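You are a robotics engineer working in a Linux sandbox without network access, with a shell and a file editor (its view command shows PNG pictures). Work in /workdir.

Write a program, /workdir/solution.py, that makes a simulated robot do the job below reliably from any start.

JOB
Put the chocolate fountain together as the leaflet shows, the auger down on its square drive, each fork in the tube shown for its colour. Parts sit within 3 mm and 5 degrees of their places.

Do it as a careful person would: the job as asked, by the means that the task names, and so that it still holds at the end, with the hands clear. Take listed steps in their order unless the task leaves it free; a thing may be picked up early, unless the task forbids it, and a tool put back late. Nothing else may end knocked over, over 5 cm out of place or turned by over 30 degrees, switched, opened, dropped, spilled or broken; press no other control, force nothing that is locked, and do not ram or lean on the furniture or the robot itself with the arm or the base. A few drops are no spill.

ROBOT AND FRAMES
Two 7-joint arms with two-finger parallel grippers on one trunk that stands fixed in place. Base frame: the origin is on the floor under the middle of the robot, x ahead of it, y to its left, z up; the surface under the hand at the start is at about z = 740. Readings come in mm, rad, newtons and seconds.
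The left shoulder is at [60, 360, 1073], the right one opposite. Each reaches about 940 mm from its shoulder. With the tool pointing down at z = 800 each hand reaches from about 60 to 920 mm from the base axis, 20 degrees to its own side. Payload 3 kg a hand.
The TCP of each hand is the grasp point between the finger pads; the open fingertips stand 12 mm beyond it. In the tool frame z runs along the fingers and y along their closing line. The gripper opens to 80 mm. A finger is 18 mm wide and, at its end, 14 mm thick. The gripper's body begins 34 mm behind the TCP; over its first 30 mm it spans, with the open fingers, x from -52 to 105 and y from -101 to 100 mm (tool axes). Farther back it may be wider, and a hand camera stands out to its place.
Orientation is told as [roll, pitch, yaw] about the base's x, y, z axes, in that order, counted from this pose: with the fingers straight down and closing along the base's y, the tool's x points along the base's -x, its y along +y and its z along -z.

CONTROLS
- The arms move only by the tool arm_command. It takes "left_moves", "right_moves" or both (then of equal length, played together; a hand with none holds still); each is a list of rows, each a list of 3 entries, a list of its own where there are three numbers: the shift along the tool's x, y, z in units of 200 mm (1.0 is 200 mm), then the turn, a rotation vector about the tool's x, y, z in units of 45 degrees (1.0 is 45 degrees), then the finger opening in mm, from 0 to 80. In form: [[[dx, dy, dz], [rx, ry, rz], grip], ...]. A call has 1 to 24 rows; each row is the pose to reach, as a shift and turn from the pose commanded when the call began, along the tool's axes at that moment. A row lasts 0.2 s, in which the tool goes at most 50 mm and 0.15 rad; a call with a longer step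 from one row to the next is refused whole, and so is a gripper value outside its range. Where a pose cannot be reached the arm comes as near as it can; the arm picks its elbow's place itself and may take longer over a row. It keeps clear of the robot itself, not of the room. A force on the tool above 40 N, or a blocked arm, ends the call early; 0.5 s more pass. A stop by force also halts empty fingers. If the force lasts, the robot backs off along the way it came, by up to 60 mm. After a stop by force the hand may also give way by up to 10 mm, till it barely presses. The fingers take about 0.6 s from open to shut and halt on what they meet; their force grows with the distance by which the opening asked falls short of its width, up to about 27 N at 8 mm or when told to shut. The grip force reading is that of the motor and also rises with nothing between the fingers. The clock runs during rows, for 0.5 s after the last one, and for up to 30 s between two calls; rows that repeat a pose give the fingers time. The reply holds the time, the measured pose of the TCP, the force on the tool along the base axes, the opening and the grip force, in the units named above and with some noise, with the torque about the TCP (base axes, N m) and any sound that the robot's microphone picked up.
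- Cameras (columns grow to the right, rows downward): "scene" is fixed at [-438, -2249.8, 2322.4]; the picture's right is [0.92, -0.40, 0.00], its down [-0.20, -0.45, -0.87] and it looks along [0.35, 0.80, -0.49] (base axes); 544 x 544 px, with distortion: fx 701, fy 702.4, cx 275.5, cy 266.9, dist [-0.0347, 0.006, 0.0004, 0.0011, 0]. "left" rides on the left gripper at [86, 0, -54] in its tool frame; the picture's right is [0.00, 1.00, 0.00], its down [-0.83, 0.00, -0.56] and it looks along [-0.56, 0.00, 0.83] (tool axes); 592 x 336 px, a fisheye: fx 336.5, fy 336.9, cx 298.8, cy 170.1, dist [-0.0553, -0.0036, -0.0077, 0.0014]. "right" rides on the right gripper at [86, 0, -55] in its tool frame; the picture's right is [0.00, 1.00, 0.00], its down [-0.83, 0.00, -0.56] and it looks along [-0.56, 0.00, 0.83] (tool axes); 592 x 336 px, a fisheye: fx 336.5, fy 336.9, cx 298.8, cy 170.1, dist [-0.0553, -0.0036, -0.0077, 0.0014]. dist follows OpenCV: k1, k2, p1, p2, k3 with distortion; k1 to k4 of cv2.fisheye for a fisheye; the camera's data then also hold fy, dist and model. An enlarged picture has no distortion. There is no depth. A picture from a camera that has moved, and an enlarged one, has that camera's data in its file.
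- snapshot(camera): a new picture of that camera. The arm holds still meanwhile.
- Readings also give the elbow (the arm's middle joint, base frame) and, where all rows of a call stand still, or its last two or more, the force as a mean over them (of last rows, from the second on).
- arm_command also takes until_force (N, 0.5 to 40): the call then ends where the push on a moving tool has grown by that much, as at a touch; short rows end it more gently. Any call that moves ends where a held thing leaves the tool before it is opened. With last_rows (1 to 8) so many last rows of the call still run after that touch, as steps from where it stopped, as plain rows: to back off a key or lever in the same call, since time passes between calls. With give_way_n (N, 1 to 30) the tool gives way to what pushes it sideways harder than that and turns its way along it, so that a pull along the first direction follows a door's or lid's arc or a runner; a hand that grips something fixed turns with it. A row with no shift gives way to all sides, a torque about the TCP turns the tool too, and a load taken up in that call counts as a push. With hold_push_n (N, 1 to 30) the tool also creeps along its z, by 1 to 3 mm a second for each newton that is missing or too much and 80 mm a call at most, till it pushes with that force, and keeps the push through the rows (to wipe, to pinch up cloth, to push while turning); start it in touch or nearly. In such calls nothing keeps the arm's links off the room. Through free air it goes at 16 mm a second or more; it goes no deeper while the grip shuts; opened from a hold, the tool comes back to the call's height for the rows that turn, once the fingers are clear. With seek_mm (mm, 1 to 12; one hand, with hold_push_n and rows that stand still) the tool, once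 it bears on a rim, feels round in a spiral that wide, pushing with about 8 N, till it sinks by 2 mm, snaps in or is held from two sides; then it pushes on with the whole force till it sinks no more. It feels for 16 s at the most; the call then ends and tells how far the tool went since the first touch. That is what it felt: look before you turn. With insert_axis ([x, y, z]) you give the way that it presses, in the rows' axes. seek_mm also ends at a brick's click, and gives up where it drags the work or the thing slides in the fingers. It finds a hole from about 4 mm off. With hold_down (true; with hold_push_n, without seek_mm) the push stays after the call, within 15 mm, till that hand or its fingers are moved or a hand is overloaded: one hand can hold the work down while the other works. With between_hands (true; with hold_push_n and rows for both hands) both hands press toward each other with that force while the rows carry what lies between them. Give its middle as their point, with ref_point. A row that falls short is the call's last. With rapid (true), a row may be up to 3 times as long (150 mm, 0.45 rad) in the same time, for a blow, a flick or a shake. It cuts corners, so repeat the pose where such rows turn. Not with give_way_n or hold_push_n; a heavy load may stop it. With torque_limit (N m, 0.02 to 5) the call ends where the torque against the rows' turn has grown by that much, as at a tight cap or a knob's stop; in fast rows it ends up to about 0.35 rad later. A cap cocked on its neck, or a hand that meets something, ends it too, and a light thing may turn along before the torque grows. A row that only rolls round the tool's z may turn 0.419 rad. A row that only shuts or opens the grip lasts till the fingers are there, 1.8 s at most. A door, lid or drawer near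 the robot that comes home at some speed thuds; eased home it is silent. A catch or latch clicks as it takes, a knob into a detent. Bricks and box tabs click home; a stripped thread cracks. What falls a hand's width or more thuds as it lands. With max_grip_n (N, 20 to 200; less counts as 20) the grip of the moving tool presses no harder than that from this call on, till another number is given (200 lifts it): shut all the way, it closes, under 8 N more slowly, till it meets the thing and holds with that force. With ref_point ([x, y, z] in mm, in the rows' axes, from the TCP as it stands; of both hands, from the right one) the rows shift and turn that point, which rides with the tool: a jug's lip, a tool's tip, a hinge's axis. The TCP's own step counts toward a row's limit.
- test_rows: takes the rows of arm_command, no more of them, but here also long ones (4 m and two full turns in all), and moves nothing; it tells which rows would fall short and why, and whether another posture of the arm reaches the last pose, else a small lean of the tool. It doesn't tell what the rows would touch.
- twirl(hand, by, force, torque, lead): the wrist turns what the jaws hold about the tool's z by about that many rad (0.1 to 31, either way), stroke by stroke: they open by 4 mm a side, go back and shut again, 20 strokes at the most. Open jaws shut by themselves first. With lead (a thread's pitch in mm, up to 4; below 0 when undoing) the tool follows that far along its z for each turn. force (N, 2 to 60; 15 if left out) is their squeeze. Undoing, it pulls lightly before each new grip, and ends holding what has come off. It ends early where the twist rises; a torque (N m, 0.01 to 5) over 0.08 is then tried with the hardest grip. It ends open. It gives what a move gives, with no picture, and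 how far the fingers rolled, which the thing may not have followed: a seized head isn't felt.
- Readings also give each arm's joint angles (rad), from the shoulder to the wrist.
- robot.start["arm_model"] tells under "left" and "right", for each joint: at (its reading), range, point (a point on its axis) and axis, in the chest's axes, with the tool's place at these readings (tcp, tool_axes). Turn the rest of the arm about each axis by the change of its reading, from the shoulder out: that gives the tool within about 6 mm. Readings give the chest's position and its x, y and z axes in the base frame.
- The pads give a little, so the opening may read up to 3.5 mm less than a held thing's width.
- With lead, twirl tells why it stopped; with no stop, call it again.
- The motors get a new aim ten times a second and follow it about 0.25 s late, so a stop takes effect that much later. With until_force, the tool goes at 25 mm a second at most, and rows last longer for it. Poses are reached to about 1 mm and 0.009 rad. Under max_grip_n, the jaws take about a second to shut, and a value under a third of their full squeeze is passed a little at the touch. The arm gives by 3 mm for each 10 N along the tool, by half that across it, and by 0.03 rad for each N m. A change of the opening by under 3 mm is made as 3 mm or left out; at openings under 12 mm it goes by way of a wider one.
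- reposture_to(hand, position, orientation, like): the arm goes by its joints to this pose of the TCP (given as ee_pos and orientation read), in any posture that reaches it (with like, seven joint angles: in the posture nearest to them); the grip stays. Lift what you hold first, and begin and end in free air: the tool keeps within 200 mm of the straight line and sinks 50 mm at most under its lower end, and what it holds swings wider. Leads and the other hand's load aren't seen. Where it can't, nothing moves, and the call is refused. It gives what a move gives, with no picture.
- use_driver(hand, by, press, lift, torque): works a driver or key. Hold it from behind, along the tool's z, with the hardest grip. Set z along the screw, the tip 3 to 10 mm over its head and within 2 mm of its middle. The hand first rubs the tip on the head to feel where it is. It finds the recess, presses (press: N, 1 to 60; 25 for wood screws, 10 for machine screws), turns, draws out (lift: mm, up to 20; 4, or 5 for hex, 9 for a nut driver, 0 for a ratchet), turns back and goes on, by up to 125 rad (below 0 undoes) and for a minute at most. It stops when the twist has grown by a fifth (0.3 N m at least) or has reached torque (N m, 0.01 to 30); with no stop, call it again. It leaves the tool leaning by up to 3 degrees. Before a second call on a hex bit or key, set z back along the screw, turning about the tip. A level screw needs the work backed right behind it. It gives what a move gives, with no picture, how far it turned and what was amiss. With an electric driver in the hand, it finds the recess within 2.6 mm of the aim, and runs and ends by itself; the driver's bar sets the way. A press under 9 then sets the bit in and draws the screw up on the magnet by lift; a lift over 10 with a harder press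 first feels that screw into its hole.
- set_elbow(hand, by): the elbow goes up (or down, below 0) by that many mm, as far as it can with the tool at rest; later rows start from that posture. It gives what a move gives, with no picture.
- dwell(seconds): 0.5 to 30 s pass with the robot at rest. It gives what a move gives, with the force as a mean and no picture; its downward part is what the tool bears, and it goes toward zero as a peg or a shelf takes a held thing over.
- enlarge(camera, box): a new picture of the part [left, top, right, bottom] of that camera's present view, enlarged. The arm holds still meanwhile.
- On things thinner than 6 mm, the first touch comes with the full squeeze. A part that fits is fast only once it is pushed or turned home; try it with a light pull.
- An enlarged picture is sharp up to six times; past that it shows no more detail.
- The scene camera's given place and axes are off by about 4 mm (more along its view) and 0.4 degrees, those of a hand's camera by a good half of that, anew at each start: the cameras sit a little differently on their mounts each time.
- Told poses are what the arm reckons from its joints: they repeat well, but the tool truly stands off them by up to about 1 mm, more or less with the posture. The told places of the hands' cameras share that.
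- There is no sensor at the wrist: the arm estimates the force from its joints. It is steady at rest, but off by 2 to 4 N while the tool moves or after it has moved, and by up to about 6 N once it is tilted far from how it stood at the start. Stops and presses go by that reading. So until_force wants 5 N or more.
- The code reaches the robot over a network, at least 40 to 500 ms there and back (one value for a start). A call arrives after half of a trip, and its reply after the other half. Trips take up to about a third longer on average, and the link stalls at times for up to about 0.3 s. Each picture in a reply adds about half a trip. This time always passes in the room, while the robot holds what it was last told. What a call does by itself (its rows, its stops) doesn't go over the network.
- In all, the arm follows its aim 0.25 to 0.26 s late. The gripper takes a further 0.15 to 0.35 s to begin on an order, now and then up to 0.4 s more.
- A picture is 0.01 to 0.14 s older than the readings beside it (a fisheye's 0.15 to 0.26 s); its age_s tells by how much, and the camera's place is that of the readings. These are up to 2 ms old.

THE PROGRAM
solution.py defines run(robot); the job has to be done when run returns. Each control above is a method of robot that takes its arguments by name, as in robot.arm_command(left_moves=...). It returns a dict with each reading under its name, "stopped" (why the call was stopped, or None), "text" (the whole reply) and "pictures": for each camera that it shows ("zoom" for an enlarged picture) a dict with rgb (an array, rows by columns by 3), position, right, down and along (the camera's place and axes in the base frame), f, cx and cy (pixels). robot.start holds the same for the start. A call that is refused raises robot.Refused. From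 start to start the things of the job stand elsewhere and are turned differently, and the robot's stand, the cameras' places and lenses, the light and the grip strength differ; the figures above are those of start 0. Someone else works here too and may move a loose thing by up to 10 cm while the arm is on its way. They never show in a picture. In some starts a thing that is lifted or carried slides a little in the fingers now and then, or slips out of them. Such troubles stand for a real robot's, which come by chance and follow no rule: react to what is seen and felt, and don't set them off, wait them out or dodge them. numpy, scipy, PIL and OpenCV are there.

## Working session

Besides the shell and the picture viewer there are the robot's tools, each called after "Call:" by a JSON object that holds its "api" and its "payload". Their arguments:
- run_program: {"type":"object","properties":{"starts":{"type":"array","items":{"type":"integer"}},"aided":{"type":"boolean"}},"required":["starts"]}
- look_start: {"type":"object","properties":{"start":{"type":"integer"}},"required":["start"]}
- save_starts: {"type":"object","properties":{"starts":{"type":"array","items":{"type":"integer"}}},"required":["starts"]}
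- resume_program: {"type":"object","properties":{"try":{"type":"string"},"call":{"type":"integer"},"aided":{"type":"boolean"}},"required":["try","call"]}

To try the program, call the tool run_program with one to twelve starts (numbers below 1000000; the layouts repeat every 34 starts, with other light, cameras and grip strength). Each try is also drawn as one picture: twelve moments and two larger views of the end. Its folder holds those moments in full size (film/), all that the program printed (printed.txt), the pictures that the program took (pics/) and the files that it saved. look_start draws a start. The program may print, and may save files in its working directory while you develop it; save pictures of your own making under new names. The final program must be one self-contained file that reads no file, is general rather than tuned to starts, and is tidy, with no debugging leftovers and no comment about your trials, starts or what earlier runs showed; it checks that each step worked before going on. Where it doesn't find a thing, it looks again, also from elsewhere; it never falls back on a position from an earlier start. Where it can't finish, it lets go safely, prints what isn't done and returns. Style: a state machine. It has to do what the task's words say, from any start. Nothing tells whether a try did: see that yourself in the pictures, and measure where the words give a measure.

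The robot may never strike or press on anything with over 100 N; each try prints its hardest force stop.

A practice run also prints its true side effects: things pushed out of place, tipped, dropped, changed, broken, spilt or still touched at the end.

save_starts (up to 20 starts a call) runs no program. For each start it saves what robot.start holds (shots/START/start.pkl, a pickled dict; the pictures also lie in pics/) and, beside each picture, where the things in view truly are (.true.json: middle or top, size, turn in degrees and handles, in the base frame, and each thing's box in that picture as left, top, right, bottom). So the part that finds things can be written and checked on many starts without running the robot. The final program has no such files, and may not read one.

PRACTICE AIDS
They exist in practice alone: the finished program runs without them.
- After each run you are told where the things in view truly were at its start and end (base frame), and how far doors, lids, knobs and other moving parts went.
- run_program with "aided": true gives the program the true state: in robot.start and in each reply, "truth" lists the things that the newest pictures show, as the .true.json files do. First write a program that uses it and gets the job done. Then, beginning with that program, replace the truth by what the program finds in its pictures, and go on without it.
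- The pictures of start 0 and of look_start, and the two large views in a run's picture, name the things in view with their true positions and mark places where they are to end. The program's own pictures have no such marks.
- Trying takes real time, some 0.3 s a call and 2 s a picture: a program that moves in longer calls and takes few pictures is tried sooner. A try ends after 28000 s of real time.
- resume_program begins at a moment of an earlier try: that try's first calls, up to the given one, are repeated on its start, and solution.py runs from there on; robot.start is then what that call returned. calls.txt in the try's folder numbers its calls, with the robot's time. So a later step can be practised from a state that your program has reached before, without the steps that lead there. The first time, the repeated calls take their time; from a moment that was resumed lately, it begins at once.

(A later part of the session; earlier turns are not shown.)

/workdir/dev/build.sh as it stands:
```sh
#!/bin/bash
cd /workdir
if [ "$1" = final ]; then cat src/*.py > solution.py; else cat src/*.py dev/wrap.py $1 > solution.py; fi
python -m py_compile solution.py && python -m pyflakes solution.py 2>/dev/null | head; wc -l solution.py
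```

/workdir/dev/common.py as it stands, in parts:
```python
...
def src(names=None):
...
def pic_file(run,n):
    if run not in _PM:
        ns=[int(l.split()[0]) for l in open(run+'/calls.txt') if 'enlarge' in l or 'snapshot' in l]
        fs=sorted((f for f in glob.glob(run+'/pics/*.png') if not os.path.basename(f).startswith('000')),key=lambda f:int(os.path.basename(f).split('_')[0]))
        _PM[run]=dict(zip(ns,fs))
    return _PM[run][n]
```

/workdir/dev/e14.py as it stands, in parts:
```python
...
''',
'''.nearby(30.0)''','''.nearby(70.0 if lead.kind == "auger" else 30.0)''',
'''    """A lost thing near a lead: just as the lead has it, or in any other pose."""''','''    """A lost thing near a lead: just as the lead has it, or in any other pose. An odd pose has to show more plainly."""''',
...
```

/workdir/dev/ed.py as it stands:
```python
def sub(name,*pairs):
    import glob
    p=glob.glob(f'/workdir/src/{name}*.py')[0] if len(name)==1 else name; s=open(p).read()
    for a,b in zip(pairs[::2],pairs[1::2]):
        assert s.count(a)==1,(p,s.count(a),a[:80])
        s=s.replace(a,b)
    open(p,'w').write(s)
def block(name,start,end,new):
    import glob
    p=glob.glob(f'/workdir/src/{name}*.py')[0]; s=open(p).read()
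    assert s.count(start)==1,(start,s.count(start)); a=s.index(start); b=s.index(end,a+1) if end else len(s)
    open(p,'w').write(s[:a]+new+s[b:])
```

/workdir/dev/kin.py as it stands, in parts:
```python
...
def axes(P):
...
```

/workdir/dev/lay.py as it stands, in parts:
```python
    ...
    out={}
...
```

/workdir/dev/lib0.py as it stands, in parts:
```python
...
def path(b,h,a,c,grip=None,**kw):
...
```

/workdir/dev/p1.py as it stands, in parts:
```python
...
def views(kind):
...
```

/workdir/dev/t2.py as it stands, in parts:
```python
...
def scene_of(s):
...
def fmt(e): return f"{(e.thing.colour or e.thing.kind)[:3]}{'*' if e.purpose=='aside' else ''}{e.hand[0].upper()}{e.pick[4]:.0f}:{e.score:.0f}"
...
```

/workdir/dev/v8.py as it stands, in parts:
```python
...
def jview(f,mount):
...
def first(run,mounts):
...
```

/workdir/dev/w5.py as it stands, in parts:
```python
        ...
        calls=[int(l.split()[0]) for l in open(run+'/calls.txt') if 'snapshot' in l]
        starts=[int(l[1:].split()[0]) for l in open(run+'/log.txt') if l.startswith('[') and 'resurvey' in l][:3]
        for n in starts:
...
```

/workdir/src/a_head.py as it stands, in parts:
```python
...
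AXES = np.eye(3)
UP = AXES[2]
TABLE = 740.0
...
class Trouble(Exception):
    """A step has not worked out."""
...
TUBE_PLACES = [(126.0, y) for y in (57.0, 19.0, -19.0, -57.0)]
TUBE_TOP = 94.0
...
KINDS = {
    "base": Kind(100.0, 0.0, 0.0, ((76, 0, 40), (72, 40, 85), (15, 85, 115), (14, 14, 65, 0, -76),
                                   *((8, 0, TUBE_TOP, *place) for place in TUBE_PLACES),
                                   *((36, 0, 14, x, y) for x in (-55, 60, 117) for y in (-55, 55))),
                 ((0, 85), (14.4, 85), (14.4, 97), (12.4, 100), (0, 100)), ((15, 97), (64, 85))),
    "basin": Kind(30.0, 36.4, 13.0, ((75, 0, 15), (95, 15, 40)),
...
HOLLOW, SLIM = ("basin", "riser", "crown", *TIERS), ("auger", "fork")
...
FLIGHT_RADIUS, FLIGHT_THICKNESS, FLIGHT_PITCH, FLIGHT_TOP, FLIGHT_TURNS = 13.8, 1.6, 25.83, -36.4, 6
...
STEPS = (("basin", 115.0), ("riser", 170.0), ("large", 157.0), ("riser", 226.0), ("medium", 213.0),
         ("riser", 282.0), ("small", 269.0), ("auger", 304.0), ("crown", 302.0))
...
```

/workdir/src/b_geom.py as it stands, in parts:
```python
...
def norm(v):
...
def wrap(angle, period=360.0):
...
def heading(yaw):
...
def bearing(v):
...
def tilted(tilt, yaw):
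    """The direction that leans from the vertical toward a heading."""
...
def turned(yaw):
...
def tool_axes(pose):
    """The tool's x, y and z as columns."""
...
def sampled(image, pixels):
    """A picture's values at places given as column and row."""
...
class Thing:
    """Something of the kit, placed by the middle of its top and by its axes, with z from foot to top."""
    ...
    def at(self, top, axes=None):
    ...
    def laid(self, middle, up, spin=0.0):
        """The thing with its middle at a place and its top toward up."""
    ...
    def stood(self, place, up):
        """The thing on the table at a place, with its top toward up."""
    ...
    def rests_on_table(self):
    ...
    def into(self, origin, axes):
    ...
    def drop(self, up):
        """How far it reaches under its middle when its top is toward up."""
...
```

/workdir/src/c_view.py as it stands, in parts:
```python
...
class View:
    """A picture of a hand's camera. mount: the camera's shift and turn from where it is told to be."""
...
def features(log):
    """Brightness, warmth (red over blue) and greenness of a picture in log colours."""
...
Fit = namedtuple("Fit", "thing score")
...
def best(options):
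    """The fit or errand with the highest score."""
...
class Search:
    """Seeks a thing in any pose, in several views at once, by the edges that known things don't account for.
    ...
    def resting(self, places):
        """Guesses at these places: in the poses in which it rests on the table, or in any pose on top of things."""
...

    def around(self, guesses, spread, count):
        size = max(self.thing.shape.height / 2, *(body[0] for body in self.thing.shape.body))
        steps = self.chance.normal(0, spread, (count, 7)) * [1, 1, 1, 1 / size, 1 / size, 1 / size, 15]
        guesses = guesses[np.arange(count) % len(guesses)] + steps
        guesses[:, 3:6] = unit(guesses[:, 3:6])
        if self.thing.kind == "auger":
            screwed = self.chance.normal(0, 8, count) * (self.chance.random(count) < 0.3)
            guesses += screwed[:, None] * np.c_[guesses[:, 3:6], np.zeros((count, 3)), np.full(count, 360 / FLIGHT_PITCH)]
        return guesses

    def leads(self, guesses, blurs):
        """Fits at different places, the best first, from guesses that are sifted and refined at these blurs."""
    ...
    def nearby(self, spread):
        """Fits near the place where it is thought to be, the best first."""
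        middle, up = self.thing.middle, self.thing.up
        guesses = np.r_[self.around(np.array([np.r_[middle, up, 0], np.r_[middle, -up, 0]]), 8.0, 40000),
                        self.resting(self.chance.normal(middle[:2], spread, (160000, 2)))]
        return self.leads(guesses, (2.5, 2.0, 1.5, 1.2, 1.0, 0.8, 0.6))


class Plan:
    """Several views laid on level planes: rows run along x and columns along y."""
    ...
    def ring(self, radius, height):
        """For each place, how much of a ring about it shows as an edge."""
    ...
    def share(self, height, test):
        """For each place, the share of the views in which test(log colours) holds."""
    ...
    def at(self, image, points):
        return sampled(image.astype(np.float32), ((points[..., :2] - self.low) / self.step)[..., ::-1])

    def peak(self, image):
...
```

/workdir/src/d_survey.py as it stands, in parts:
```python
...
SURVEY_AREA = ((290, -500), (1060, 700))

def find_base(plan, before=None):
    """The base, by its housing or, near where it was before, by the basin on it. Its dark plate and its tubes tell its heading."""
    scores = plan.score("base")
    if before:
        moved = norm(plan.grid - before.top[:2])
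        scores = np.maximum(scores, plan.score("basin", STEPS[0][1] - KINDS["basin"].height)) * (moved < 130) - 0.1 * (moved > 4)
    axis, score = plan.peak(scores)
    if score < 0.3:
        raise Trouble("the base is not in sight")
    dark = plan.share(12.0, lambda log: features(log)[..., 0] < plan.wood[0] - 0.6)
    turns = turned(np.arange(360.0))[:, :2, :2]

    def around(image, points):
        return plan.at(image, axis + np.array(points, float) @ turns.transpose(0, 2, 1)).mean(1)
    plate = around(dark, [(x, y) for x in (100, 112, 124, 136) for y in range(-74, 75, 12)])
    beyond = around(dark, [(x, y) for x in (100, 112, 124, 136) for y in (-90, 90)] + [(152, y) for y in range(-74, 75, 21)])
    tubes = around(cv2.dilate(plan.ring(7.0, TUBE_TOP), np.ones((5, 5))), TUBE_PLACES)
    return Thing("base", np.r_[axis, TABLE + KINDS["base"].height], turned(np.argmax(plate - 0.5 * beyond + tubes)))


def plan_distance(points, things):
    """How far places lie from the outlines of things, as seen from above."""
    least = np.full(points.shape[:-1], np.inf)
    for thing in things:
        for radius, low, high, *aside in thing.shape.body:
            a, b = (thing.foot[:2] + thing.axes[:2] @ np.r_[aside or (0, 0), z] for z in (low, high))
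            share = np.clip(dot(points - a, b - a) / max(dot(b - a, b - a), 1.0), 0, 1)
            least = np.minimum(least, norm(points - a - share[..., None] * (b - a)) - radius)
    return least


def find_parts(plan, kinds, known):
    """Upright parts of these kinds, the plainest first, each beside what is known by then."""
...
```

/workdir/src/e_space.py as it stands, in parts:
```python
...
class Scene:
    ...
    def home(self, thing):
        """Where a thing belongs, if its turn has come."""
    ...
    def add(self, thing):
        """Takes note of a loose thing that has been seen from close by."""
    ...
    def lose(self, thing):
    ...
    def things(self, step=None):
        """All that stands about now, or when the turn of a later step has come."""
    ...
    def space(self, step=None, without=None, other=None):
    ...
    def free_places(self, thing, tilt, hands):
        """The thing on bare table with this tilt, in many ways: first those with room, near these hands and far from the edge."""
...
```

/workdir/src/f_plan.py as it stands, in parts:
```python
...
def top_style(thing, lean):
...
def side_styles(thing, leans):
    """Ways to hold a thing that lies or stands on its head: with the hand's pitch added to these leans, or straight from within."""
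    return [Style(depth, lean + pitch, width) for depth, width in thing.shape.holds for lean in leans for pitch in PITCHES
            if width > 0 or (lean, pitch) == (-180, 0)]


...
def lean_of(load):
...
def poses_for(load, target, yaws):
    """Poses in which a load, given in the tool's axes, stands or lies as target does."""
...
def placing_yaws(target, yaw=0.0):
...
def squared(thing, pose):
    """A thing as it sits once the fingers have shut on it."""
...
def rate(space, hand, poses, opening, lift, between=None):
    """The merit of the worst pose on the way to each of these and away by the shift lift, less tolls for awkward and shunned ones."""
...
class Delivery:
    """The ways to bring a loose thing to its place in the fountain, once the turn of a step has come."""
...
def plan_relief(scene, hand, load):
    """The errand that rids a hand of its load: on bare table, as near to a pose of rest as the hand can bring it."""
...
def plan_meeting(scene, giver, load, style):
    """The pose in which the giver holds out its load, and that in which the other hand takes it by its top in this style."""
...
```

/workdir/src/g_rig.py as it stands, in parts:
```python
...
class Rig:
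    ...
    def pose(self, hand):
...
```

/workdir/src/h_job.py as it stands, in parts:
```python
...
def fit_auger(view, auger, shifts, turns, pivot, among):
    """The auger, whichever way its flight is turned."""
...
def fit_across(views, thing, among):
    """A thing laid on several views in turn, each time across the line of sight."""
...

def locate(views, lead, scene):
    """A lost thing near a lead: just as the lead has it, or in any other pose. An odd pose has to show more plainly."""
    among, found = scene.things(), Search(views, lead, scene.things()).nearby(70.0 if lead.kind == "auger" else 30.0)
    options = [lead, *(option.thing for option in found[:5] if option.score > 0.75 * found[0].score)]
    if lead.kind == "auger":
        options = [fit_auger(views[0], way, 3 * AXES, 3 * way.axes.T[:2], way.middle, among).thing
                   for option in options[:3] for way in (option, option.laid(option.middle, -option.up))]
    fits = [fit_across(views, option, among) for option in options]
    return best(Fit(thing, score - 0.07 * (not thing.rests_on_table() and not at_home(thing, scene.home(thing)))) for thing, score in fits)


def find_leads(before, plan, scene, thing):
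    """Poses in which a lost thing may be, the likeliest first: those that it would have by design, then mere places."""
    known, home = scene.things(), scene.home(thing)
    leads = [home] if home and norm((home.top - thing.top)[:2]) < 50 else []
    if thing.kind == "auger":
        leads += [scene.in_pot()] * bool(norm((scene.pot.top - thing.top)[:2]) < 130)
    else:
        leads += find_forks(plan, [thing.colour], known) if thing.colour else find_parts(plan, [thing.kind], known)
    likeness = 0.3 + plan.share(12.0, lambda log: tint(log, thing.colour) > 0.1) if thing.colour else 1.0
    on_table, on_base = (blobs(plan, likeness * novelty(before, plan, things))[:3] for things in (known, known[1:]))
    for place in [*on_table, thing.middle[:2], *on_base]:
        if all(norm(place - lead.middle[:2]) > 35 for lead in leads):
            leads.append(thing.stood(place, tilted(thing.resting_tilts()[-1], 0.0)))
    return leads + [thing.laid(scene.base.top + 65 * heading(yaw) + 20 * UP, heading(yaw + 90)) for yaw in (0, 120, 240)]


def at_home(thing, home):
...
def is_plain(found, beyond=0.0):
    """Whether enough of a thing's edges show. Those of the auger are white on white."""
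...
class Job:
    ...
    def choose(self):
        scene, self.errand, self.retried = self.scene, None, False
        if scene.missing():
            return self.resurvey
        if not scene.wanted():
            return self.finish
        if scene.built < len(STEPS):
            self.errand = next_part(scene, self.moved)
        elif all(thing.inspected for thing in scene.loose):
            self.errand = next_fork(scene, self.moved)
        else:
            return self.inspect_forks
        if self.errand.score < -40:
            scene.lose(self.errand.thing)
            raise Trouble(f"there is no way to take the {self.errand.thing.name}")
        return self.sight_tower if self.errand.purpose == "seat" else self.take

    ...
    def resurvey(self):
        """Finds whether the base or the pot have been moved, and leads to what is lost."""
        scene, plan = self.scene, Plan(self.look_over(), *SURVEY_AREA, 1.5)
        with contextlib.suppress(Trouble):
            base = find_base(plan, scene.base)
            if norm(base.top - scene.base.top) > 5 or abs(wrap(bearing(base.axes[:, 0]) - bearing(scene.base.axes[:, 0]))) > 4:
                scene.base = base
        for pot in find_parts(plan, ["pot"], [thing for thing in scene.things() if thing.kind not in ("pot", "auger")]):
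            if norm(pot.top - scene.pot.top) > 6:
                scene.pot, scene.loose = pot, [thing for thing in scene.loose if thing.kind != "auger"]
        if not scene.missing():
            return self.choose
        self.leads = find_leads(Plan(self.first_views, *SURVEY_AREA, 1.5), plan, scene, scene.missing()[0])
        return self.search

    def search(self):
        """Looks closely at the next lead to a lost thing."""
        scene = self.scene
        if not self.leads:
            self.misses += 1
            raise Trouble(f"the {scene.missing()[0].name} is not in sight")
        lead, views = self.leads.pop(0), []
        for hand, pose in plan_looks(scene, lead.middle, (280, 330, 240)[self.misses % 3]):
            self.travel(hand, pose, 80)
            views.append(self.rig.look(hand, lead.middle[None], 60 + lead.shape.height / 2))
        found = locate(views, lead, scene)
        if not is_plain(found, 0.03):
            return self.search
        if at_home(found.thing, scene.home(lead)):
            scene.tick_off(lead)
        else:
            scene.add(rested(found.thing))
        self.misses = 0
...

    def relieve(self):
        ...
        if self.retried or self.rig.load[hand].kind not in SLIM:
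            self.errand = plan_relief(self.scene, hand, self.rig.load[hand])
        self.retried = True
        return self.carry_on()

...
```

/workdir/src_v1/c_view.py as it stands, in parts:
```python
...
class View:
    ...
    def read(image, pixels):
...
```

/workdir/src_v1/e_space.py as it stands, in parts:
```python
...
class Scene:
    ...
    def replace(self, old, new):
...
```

View /workdir/v/a.png

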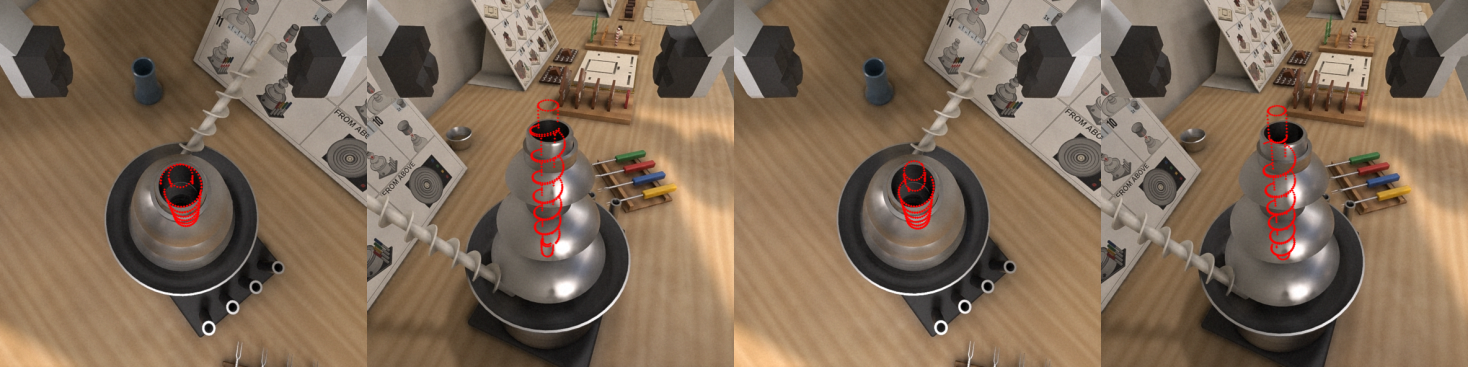

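```bash
cd /workdir/dev; cat > e16.py <<'E'
from ed import *
block('d','def find_base(','def plan_distance(','''def find_base(plan, before=None):
    """The base, by its housing or, near where it was before, by the basin on it. Its plate and tubes tell its heading and bear it out."""
    scores = plan.score("base")
    if before:
        scores = np.maximum(scores, plan.score("basin", STEPS[0][1] - KINDS["basin"].height)) * (norm(plan.grid - before.top[:2]) < 130)
    axis, score = plan.peak(scores)
    if score < 0.3 and not before:
        raise Trouble("the base is not in sight")
    dark = plan.share(12.0, lambda log: features(log)[..., 0] < plan.wood[0] - 0.6)
    rims = cv2.dilate(plan.ring(7.0, TUBE_TOP), np.ones((5, 5)))
    plate = [(x, y) for x in (100, 112, 124, 136) for y in range(-74, 75, 12)]
    beyond = [(x, y) for x in (100, 112, 124, 136) for y in (-90, 90)] + [(152, y) for y in range(-74, 75, 21)]

    def shown(base):
        return sum(weight * plan.at(image, base.top[:2] + np.array(points) @ base.axes[:2, :2].T).mean()
                   for weight, image, points in ((1, dark, plate), (-0.5, dark, beyond), (1, rims, TUBE_PLACES)))
    base = max((Thing("base", np.r_[axis, TABLE + KINDS["base"].height], turned(yaw)) for yaw in range(360)), key=shown)
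    return before if before and shown(before) > shown(base) - 0.15 else base


''')
block('h','        with contextlib.suppress(Trouble):\n            base = find_base','        for pot in find_parts(','''        scene.base = find_base(plan, scene.base)
''')
sub('h','.nearby(70.0 if lead.kind == "auger" else 30.0)','.nearby(30.0)')
sub('c','''    def around(self, guesses, spread, count):''','''    def propped(self, count):
        """Guesses for a rod that sticks out over the rim of the seated basin, or leans on it."""
        (radius, height), yaw = KINDS["basin"].marks[0], self.chance.uniform(0, 360, count)
        up = tilted(self.chance.uniform(25, 155, count), yaw + self.chance.normal(0, 35, count))
        over = STEPS[0][1] - KINDS["basin"].height + height + self.chance.uniform(6, 20, (count, 1))
        along = self.chance.uniform(-0.25, 0.25, (count, 1)) * self.thing.shape.height
        return np.c_[self.known[0].foot + radius * heading(yaw) + over * UP + along * up, up, self.chance.uniform(0, 360, count)]

    def around(self, guesses, spread, count):''',
'''                        self.resting(self.chance.normal(middle[:2], spread, (160000, 2)))]
''','''                        self.resting(self.chance.normal(middle[:2], spread, (160000, 2))),
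                        self.propped(200000 * (self.thing.kind in SLIM and norm((middle - self.known[0].top)[:2]) < 150))]
''')
sub('c','return sampled(image.astype(np.float32), ((points','return sampled(np.asarray(image, np.float32), ((points')
E
python e16.py; cd ..; python dev/w7.py 025_start8 558 604; cat > dev/w8.py <<'E'
from common import *
from v8 import first,jview
exec(src().replace('    return before if before and','    if before: print("[%.2f %.2f]"%(shown(before),shown(base)),end="")\n    return before if before and'))
np.set_printoptions(suppress=True,precision=1,linewidth=220)
Z={'left':np.zeros(6),'right':np.zeros(6)}
for run in ['runs/025_start14','runs/025_start8','runs/025_start26']:
    V=first(run,Z); V=[View(v.picture,v.tcp,v.tool,80,np.zeros(6)) for v in V]; P=Plan(V,*SURVEY_AREA,1.5); t0=time.time(); b=find_base(P); print(run,b.top[:2],round(bearing(b.axes[:,0])),round(time.time()-t0),end=' | ')
    calls=[int(l.split()[0]) for l in open(run+'/calls.txt') if 'snapshot' in l]
    for n in [int(l[1:].split()[0]) for l in open(run+'/log.txt') if l.startswith('[') and 'resurvey' in l][:3]:
        W=[jview(pic_file(run,c),np.zeros(6)) for c in [c for c in calls if c>n][:6]]; Q=Plan([View(v.picture,v.tcp,v.tool,80,np.zeros(6)) for v in W],*SURVEY_AREA,1.5)
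        nb=find_base(Q,b); print((nb.top-b.top)[:2],round(wrap(bearing(nb.axes[:,0])-bearing(b.axes[:,0]))),end='; ')
    print()
E
python dev/w8.py; cat dev/t2.py
```

```text
558 0.42 [751.5 106.7 907.6] 51 [{'name': 'auger', 'centre': [751.0, 105.0, 906.0], 'size': [28.0, 28.0, 205.0], 'yaw': -68.0, 'tilt': 50, 'foot_top_z': [826.0, 986.0]}] 20
604 0.41 [727.7 106.1 887.9] 129 [{'name': 'auger', 'centre': [751.0, 105.0, 906.0], 'size': [28.0, 28.0, 205.0], 'yaw': -68.0, 'tilt': 50, 'foot_top_z': [826.0, 986.0]}] 21
runs/025_start14 [576.5  91. ] -174 2 | [0.02 1.33][46.5 39. ] -1; [0.02 1.36][46.5 39. ] -1; [0.01 1.30][48. 39.] -2; 
runs/025_start8 [650.  55.] -96 2 | [1.11 0.51][0. 0.] 0; [1.08 1.09][0. 0.] 0; [1.20 1.20][0. 0.] 0; 
runs/025_start26 [549.5  32.5] 148 2 | [1.04 1.04][0. 0.] 0; [1.09 1.07][0. 0.] 0; [1.12 1.13][0. 0.] 0; 
from common import *
from lay import things
exec(src('abcdef'))
SH={9:(0,100),14:(0,50),22:(-50,50),26:(0,50),30:(0,50)}
class FakePlan(Plan):
    def __init__(s,low,high,step):
        s.low,s.step=np.array(low,float),step; s.grid=np.stack(np.meshgrid(*(np.arange(a,b,step) for a,b in zip(low,high)),indexing='ij'),-1)
def scene_of(s):
    TT=things(s); T=truth(TT); sh=np.array(SH.get(s,(0,0)))
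    for t in TT:
        if t['name'] in('door slab','side wall','gable wall'): sh=np.array(t['centre'][:2])-[{'d':581,'s':623,'g':707}[t['name'][0]],-495]
    if abs(sh[0])>60: sh[0]=0
    R=Room.__new__(Room); R.plan=FakePlan((190,-580),(1160,800),4.); x,y=np.moveaxis(R.plan.grid,-1,0)
    R.leaflet=np.array([875+sh[0],30+sh[1]]); R.far=R.leaflet[0]+193; R.left=585+sh[1]
    R.strange=spread((abs(x-670-sh[0])<90)&(y<-430+sh[1]),4.); R.inland=spread((x<325)|(y>575+sh[1])|(x>R.far),4.); R.edge=325
    S=Scene(); S.room=R; b=T['base'][0]; S.base=Thing('base',np.r_[b[:2],840],turned(b[3])); S.pot=Thing('pot',np.r_[T['auger'][0][:2],815])
    S.loose=[Thing(k,np.r_[t[:2],740+KINDS[k].height+8*(k=='auger')]) for k in('basin','riser','large','medium','small','crown','auger') for t in T[k]]
    S.order=('blue','green','yellow','red'); S.rest=T['rest'][0][:2] if 'rest' in T else np.array([0,0.])
    for f,c in zip(T.get('fork',[]),np.random.default_rng(s).permutation(list(COLOURS))): S.loose.append(lying_fork(str(c),f[:3]-37*heading(f[3]+90),f[3]+90,20))
    return S
def fmt(e): return f"{(e.thing.colour or e.thing.kind)[:3]}{'*' if e.purpose=='aside' else ''}{e.hand[0].upper()}{e.pick[4]:.0f}:{e.score:.0f}"
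if __name__=='__main__':
  for s in map(int,sys.argv[1:]):
    S=scene_of(s); moved=Counter(); line=f'{s:2d} n{[len(plan_sights(S,h)) for h in HANDS]}'; t0=time.time()
    while S.built<9:
        e=next_part(S,moved)
        if e.purpose=='aside' or e.score<12: line+=' '+fmt(e)
        if e.purpose=='aside': moved[e.thing.name]+=1; S.lose(e.thing); S.loose.append(e.target)
        else: S.lose(e.thing); S.built+=1
    line+=f' ({time.time()-t0:.0f}s) |'; t0=time.time()
    while S.loose:
        e=next_fork(S,moved); line+=' '+fmt(e); k=wrap(e.pick[3]-bearing(e.thing.up),180)
        if abs(k)>1: line+=f'k{k:.0f}'
        if e.purpose=='aside': moved[e.thing.name]+=1; S.lose(e.thing); S.loose.append(e.target)
        else:
            S.lose(e.thing); load=squared(e.thing,e.pick).into(e.pick[:3],tool_axes(e.pick))
            try: g,t=plan_meeting(S,e.hand,load,top_style(load,e.drop[4])); line+=f'@{g[0]:.0f},{g[1]:.0f},{g[2]-740:.0f}'
            except Trouble: line+='!MEET'
            a=wrap(e.drop[3]-bearing(S.base.axes[:,0])-180)
            if e.drop[4] or abs(a)>1: line+=f'/t{e.drop[4]:.0f},{a:.0f}'
            S.planted.append(e.thing.colour)
    print(line,f'({time.time()-t0:.0f}s)',flush=True)
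```

View /workdir/v/a.png

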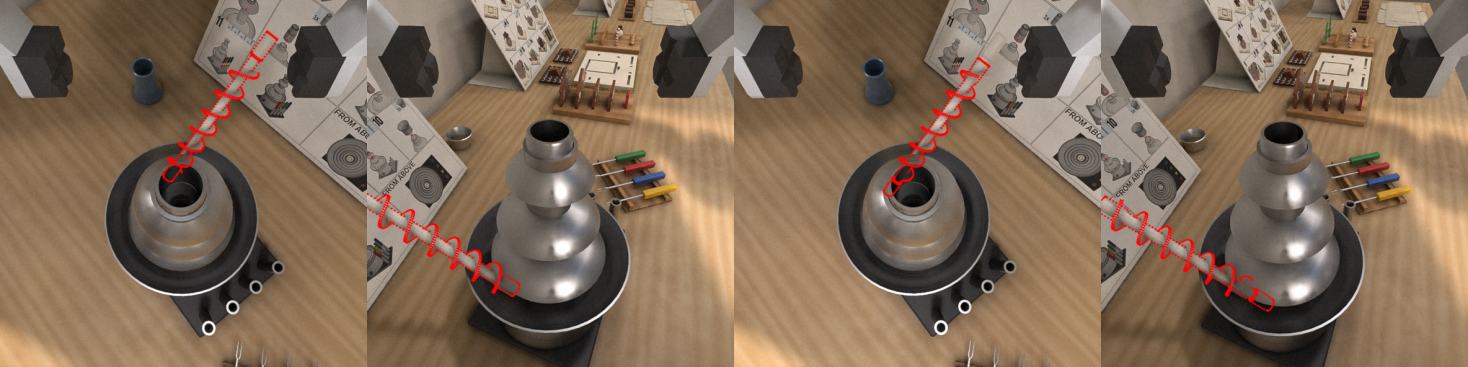

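```bash
cd /workdir/dev; cat > e17.py <<'E'
from ed import *
block('h','def locate(','def find_leads(','''def locate(views, lead, scene):
    """A lost thing near a lead: just as the lead has it, or in any other pose. An odd pose has to show more plainly."""
    among, found = scene.things(), Search(views, lead, scene.things()).nearby(30.0)
    options = [lead, *(option.thing for option in found[:5] if option.score > 0.75 * found[0].score)]
    if lead.kind == "auger":
        options = [fit_auger(views[0], way, 3 * AXES, 3 * way.axes.T[:2], way.middle, among).thing
                   for option in options[:3] for way in (option, option.laid(option.middle, -option.up))]
        options += [way.at(way.top + turns * FLIGHT_PITCH * way.up) for way in options[2:] for turns in (-1, 1)]

    def oddity(thing):
        return 0.0 if thing.rests_on_table() or at_home(thing, scene.home(thing)) else 0.06 + 0.04 * (thing.tilt > 110)
    return best(Fit(thing, score - oddity(thing)) for thing, score in (fit_across(views, option, among) for option in options))


''')
sub('h','''        if not is_plain(found, 0.03):
            return self.search
''','''        if is_plain(found, -0.03) and norm(found.thing.middle - lead.middle) > 0.5 * lead.shape.height + 10 and not found.thing.rests_on_table():
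            self.leads.insert(0, found.thing)
            return self.search
        if not is_plain(found, 0.03):
            return self.search
''')
E
python e17.py; cd ..; python dev/w7.py 025_start8 558 604; cat > dev/w9.py <<'E'
from t2 import *
np.set_printoptions(suppress=True,precision=1,linewidth=220)
for s,step,kind,xy in((2,2,'large',(588,321)),(26,6,'small',(657,130)),(26,4,'medium',(850,300)),(8,4,'medium',(450,-250)),(8,2,'large',(900,400))):
    S=scene_of(s)
    for k,_ in STEPS[:step]: S.loose.remove(next(t for t in S.loose if t.kind==k))
    S.built=step; t=next(t for t in S.loose if t.kind==kind); S.lose(t); S.loose=[o for o in S.loose if norm(o.top[:2]-xy)>130]+[o.at(np.r_[400,-400+100*i,o.top[2]]) for i,o in enumerate(S.loose) if norm(o.top[:2]-xy)<=130]; t=t.stood(np.array(xy,float),tilted(179.5,30.)); S.add(t)
    D=Delivery(S,t,step); e=D.direct; print(s,kind,fmt(e),e.placer,e.style,e.pick,e.opening,e.drop)
    if e.score>-40:
        load=squared(t,e.pick).into(e.pick[:3],tool_axes(e.pick)); print('  ',plan_meeting(S,e.hand,load,top_style(load,e.drop[4])), lean_of(load)); r=plan_relief(S,e.hand,load); print('  ',r.target.tilt,r.drop)
E
python dev/w9.py
```

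```text
558 0.43 [751.5 106.7 907.6] 51 [{'name': 'auger', 'centre': [751.0, 105.0, 906.0], 'size': [28.0, 28.0, 205.0], 'yaw': -68.0, 'tilt': 50, 'foot_top_z': [826.0, 986.0]}] 24
604 0.41 [748.8 106.5 905. ] 52 [{'name': 'auger', 'centre': [751.0, 105.0, 906.0], 'size': [28.0, 28.0, 205.0], 'yaw': -68.0, 'tilt': 50, 'foot_top_z': [826.0, 986.0]}] 24
2 large larL-0:11 right Style(depth=14, lean=-180, width=-6.0) [588.  321.  754.2  30.   -0.5] 0.0 [588.6  40.5 898.   37.5   0. ]
   (array([ 520., -270.,  940., -120.,  -90.]), array([ 512.5, -283. ,  940. ,   60. ,  -90. ])) -180.0Traceback (most recent call last):
  File "/workdir/dev/w9.py", line 9, in <module>
    load=squared(t,e.pick).into(e.pick[:3],tool_axes(e.pick)); print('  ',plan_meeting(S,e.hand,load,top_style(load,e.drop[4])), lean_of(load)); r=plan_relief(S,e.hand,load); print('  ',r.target.tilt,r.drop)
                                                                                                                                                   ~~~~~~~~~~~^^^^^^^^^^^^^^^
  File "<string>", line 1321, in plan_relief
t2.Trouble: there is no place to put the large tier down
```

```bash
cd /workdir; python - <<'E'
import sys; sys.path.insert(0,'dev')
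s=open('dev/w9.py').read().replace("r=plan_relief(S,e.hand,load); print('  ',r.target.tilt,r.drop)","S.lose(t); P=list(itertools.islice(S.free_places(load,180,(e.hand,)),5)); print([(p.middle,rate(S.space(),e.hand,poses_for(load,p,placing_yaws(p)),59.,40*UP).max().round()) for p in P])")
exec(s)
E
```

```text
2 large larL-0:11 right Style(depth=14, lean=-180, width=-6.0) [588.  321.  754.2  30.   -0.5] 0.0 [588.6  40.5 898.   37.5   0. ]
   (array([ 520., -270.,  940., -120.,  -90.]), array([ 512.5, -283. ,  940. ,   60. ,  -90. ])) -180.0
[]
26 small smaR-0:-24 left Style(depth=14, lean=-180, width=-6.0) [657.  130.  754.2  82.5  -0.3] 0.0 [ 550.7   34.  1010.   -30.     0. ]
   (array([ 450.,    0., 1020.,  105.,  -90.]), array([ 446.1,   14.5, 1020. ,  -75. ,  -90. ])) -180.0
[(array([ 500. , -470. ,  756.5]), np.float64(19.0)), (array([ 500. , -370. ,  756.5]), np.float64(20.0)), (array([ 660. , -310. ,  756.5]), np.float64(14.0)), (array([ 460. , -330. ,  756.5]), np.float64(-505.0)), (array([400. , -70. , 756.5]), np.float64(20.0))]
26 medium medL-0:-8 right Style(depth=14, lean=-180, width=-6.0) [850.  300.  754.2 -52.5  -0.1] 0.0 [550.7  34.  954.   37.5   0. ]
   (array([ 520., -270.,  940., -135.,  -90.]), array([ 509.4, -280.6,  940. ,   45. ,  -90. ])) -179.99999999999997
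[(array([460., 270., 757.]), np.float64(-503.0)), (array([460., 330., 757.]), np.float64(-505.0)), (array([460., 390., 757.]), np.float64(-505.0)), (array([460., 450., 757.]), np.float64(-503.0)), (array([460., 510., 757.]), np.float64(19.0))]
8 medium medL0:13 right Style(depth=14, lean=-180, width=-6.0) [ 450.  -250.   754.2 -150.     0.5] 0.0 [646.9  52.8 954.   37.5   0. ]
   (array([450., 180., 940., -75., -90.]), array([453.9, 165.5, 940. , 105. , -90. ])) 180.0
[(array([460., 450., 757.]), np.float64(-503.0)), (array([500., 490., 757.]), np.float64(21.0)), (array([560., 450., 757.]), np.float64(24.0)), (array([600., 230., 757.]), np.float64(24.0)), (array([600., 310., 757.]), np.float64(25.0))]
8 large larL-0:-546 right Style(depth=14, lean=-180, width=-6.0) [900.  400.  754.2  15.   -0.5] 0.0 [646.9  52.8 898.   37.5   0. ]
```

```bash
cd /workdir/dev; cat > e18.py <<'E'
from ed import *
sub('f','if width > 0 or (lean, pitch) == (-180, 0)]','if width > 0 or lean == -180 and abs(pitch) <= 10]')
sub('h','''            self.errand = plan_relief(self.scene, hand, self.rig.load[hand])
        self.retried''','''            with contextlib.suppress(Trouble):
                self.errand = plan_relief(self.scene, hand, self.rig.load[hand])
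        self.retried''')
E
python e18.py; cd ..; dev/build.sh
```

```text
2132 solution.py
```

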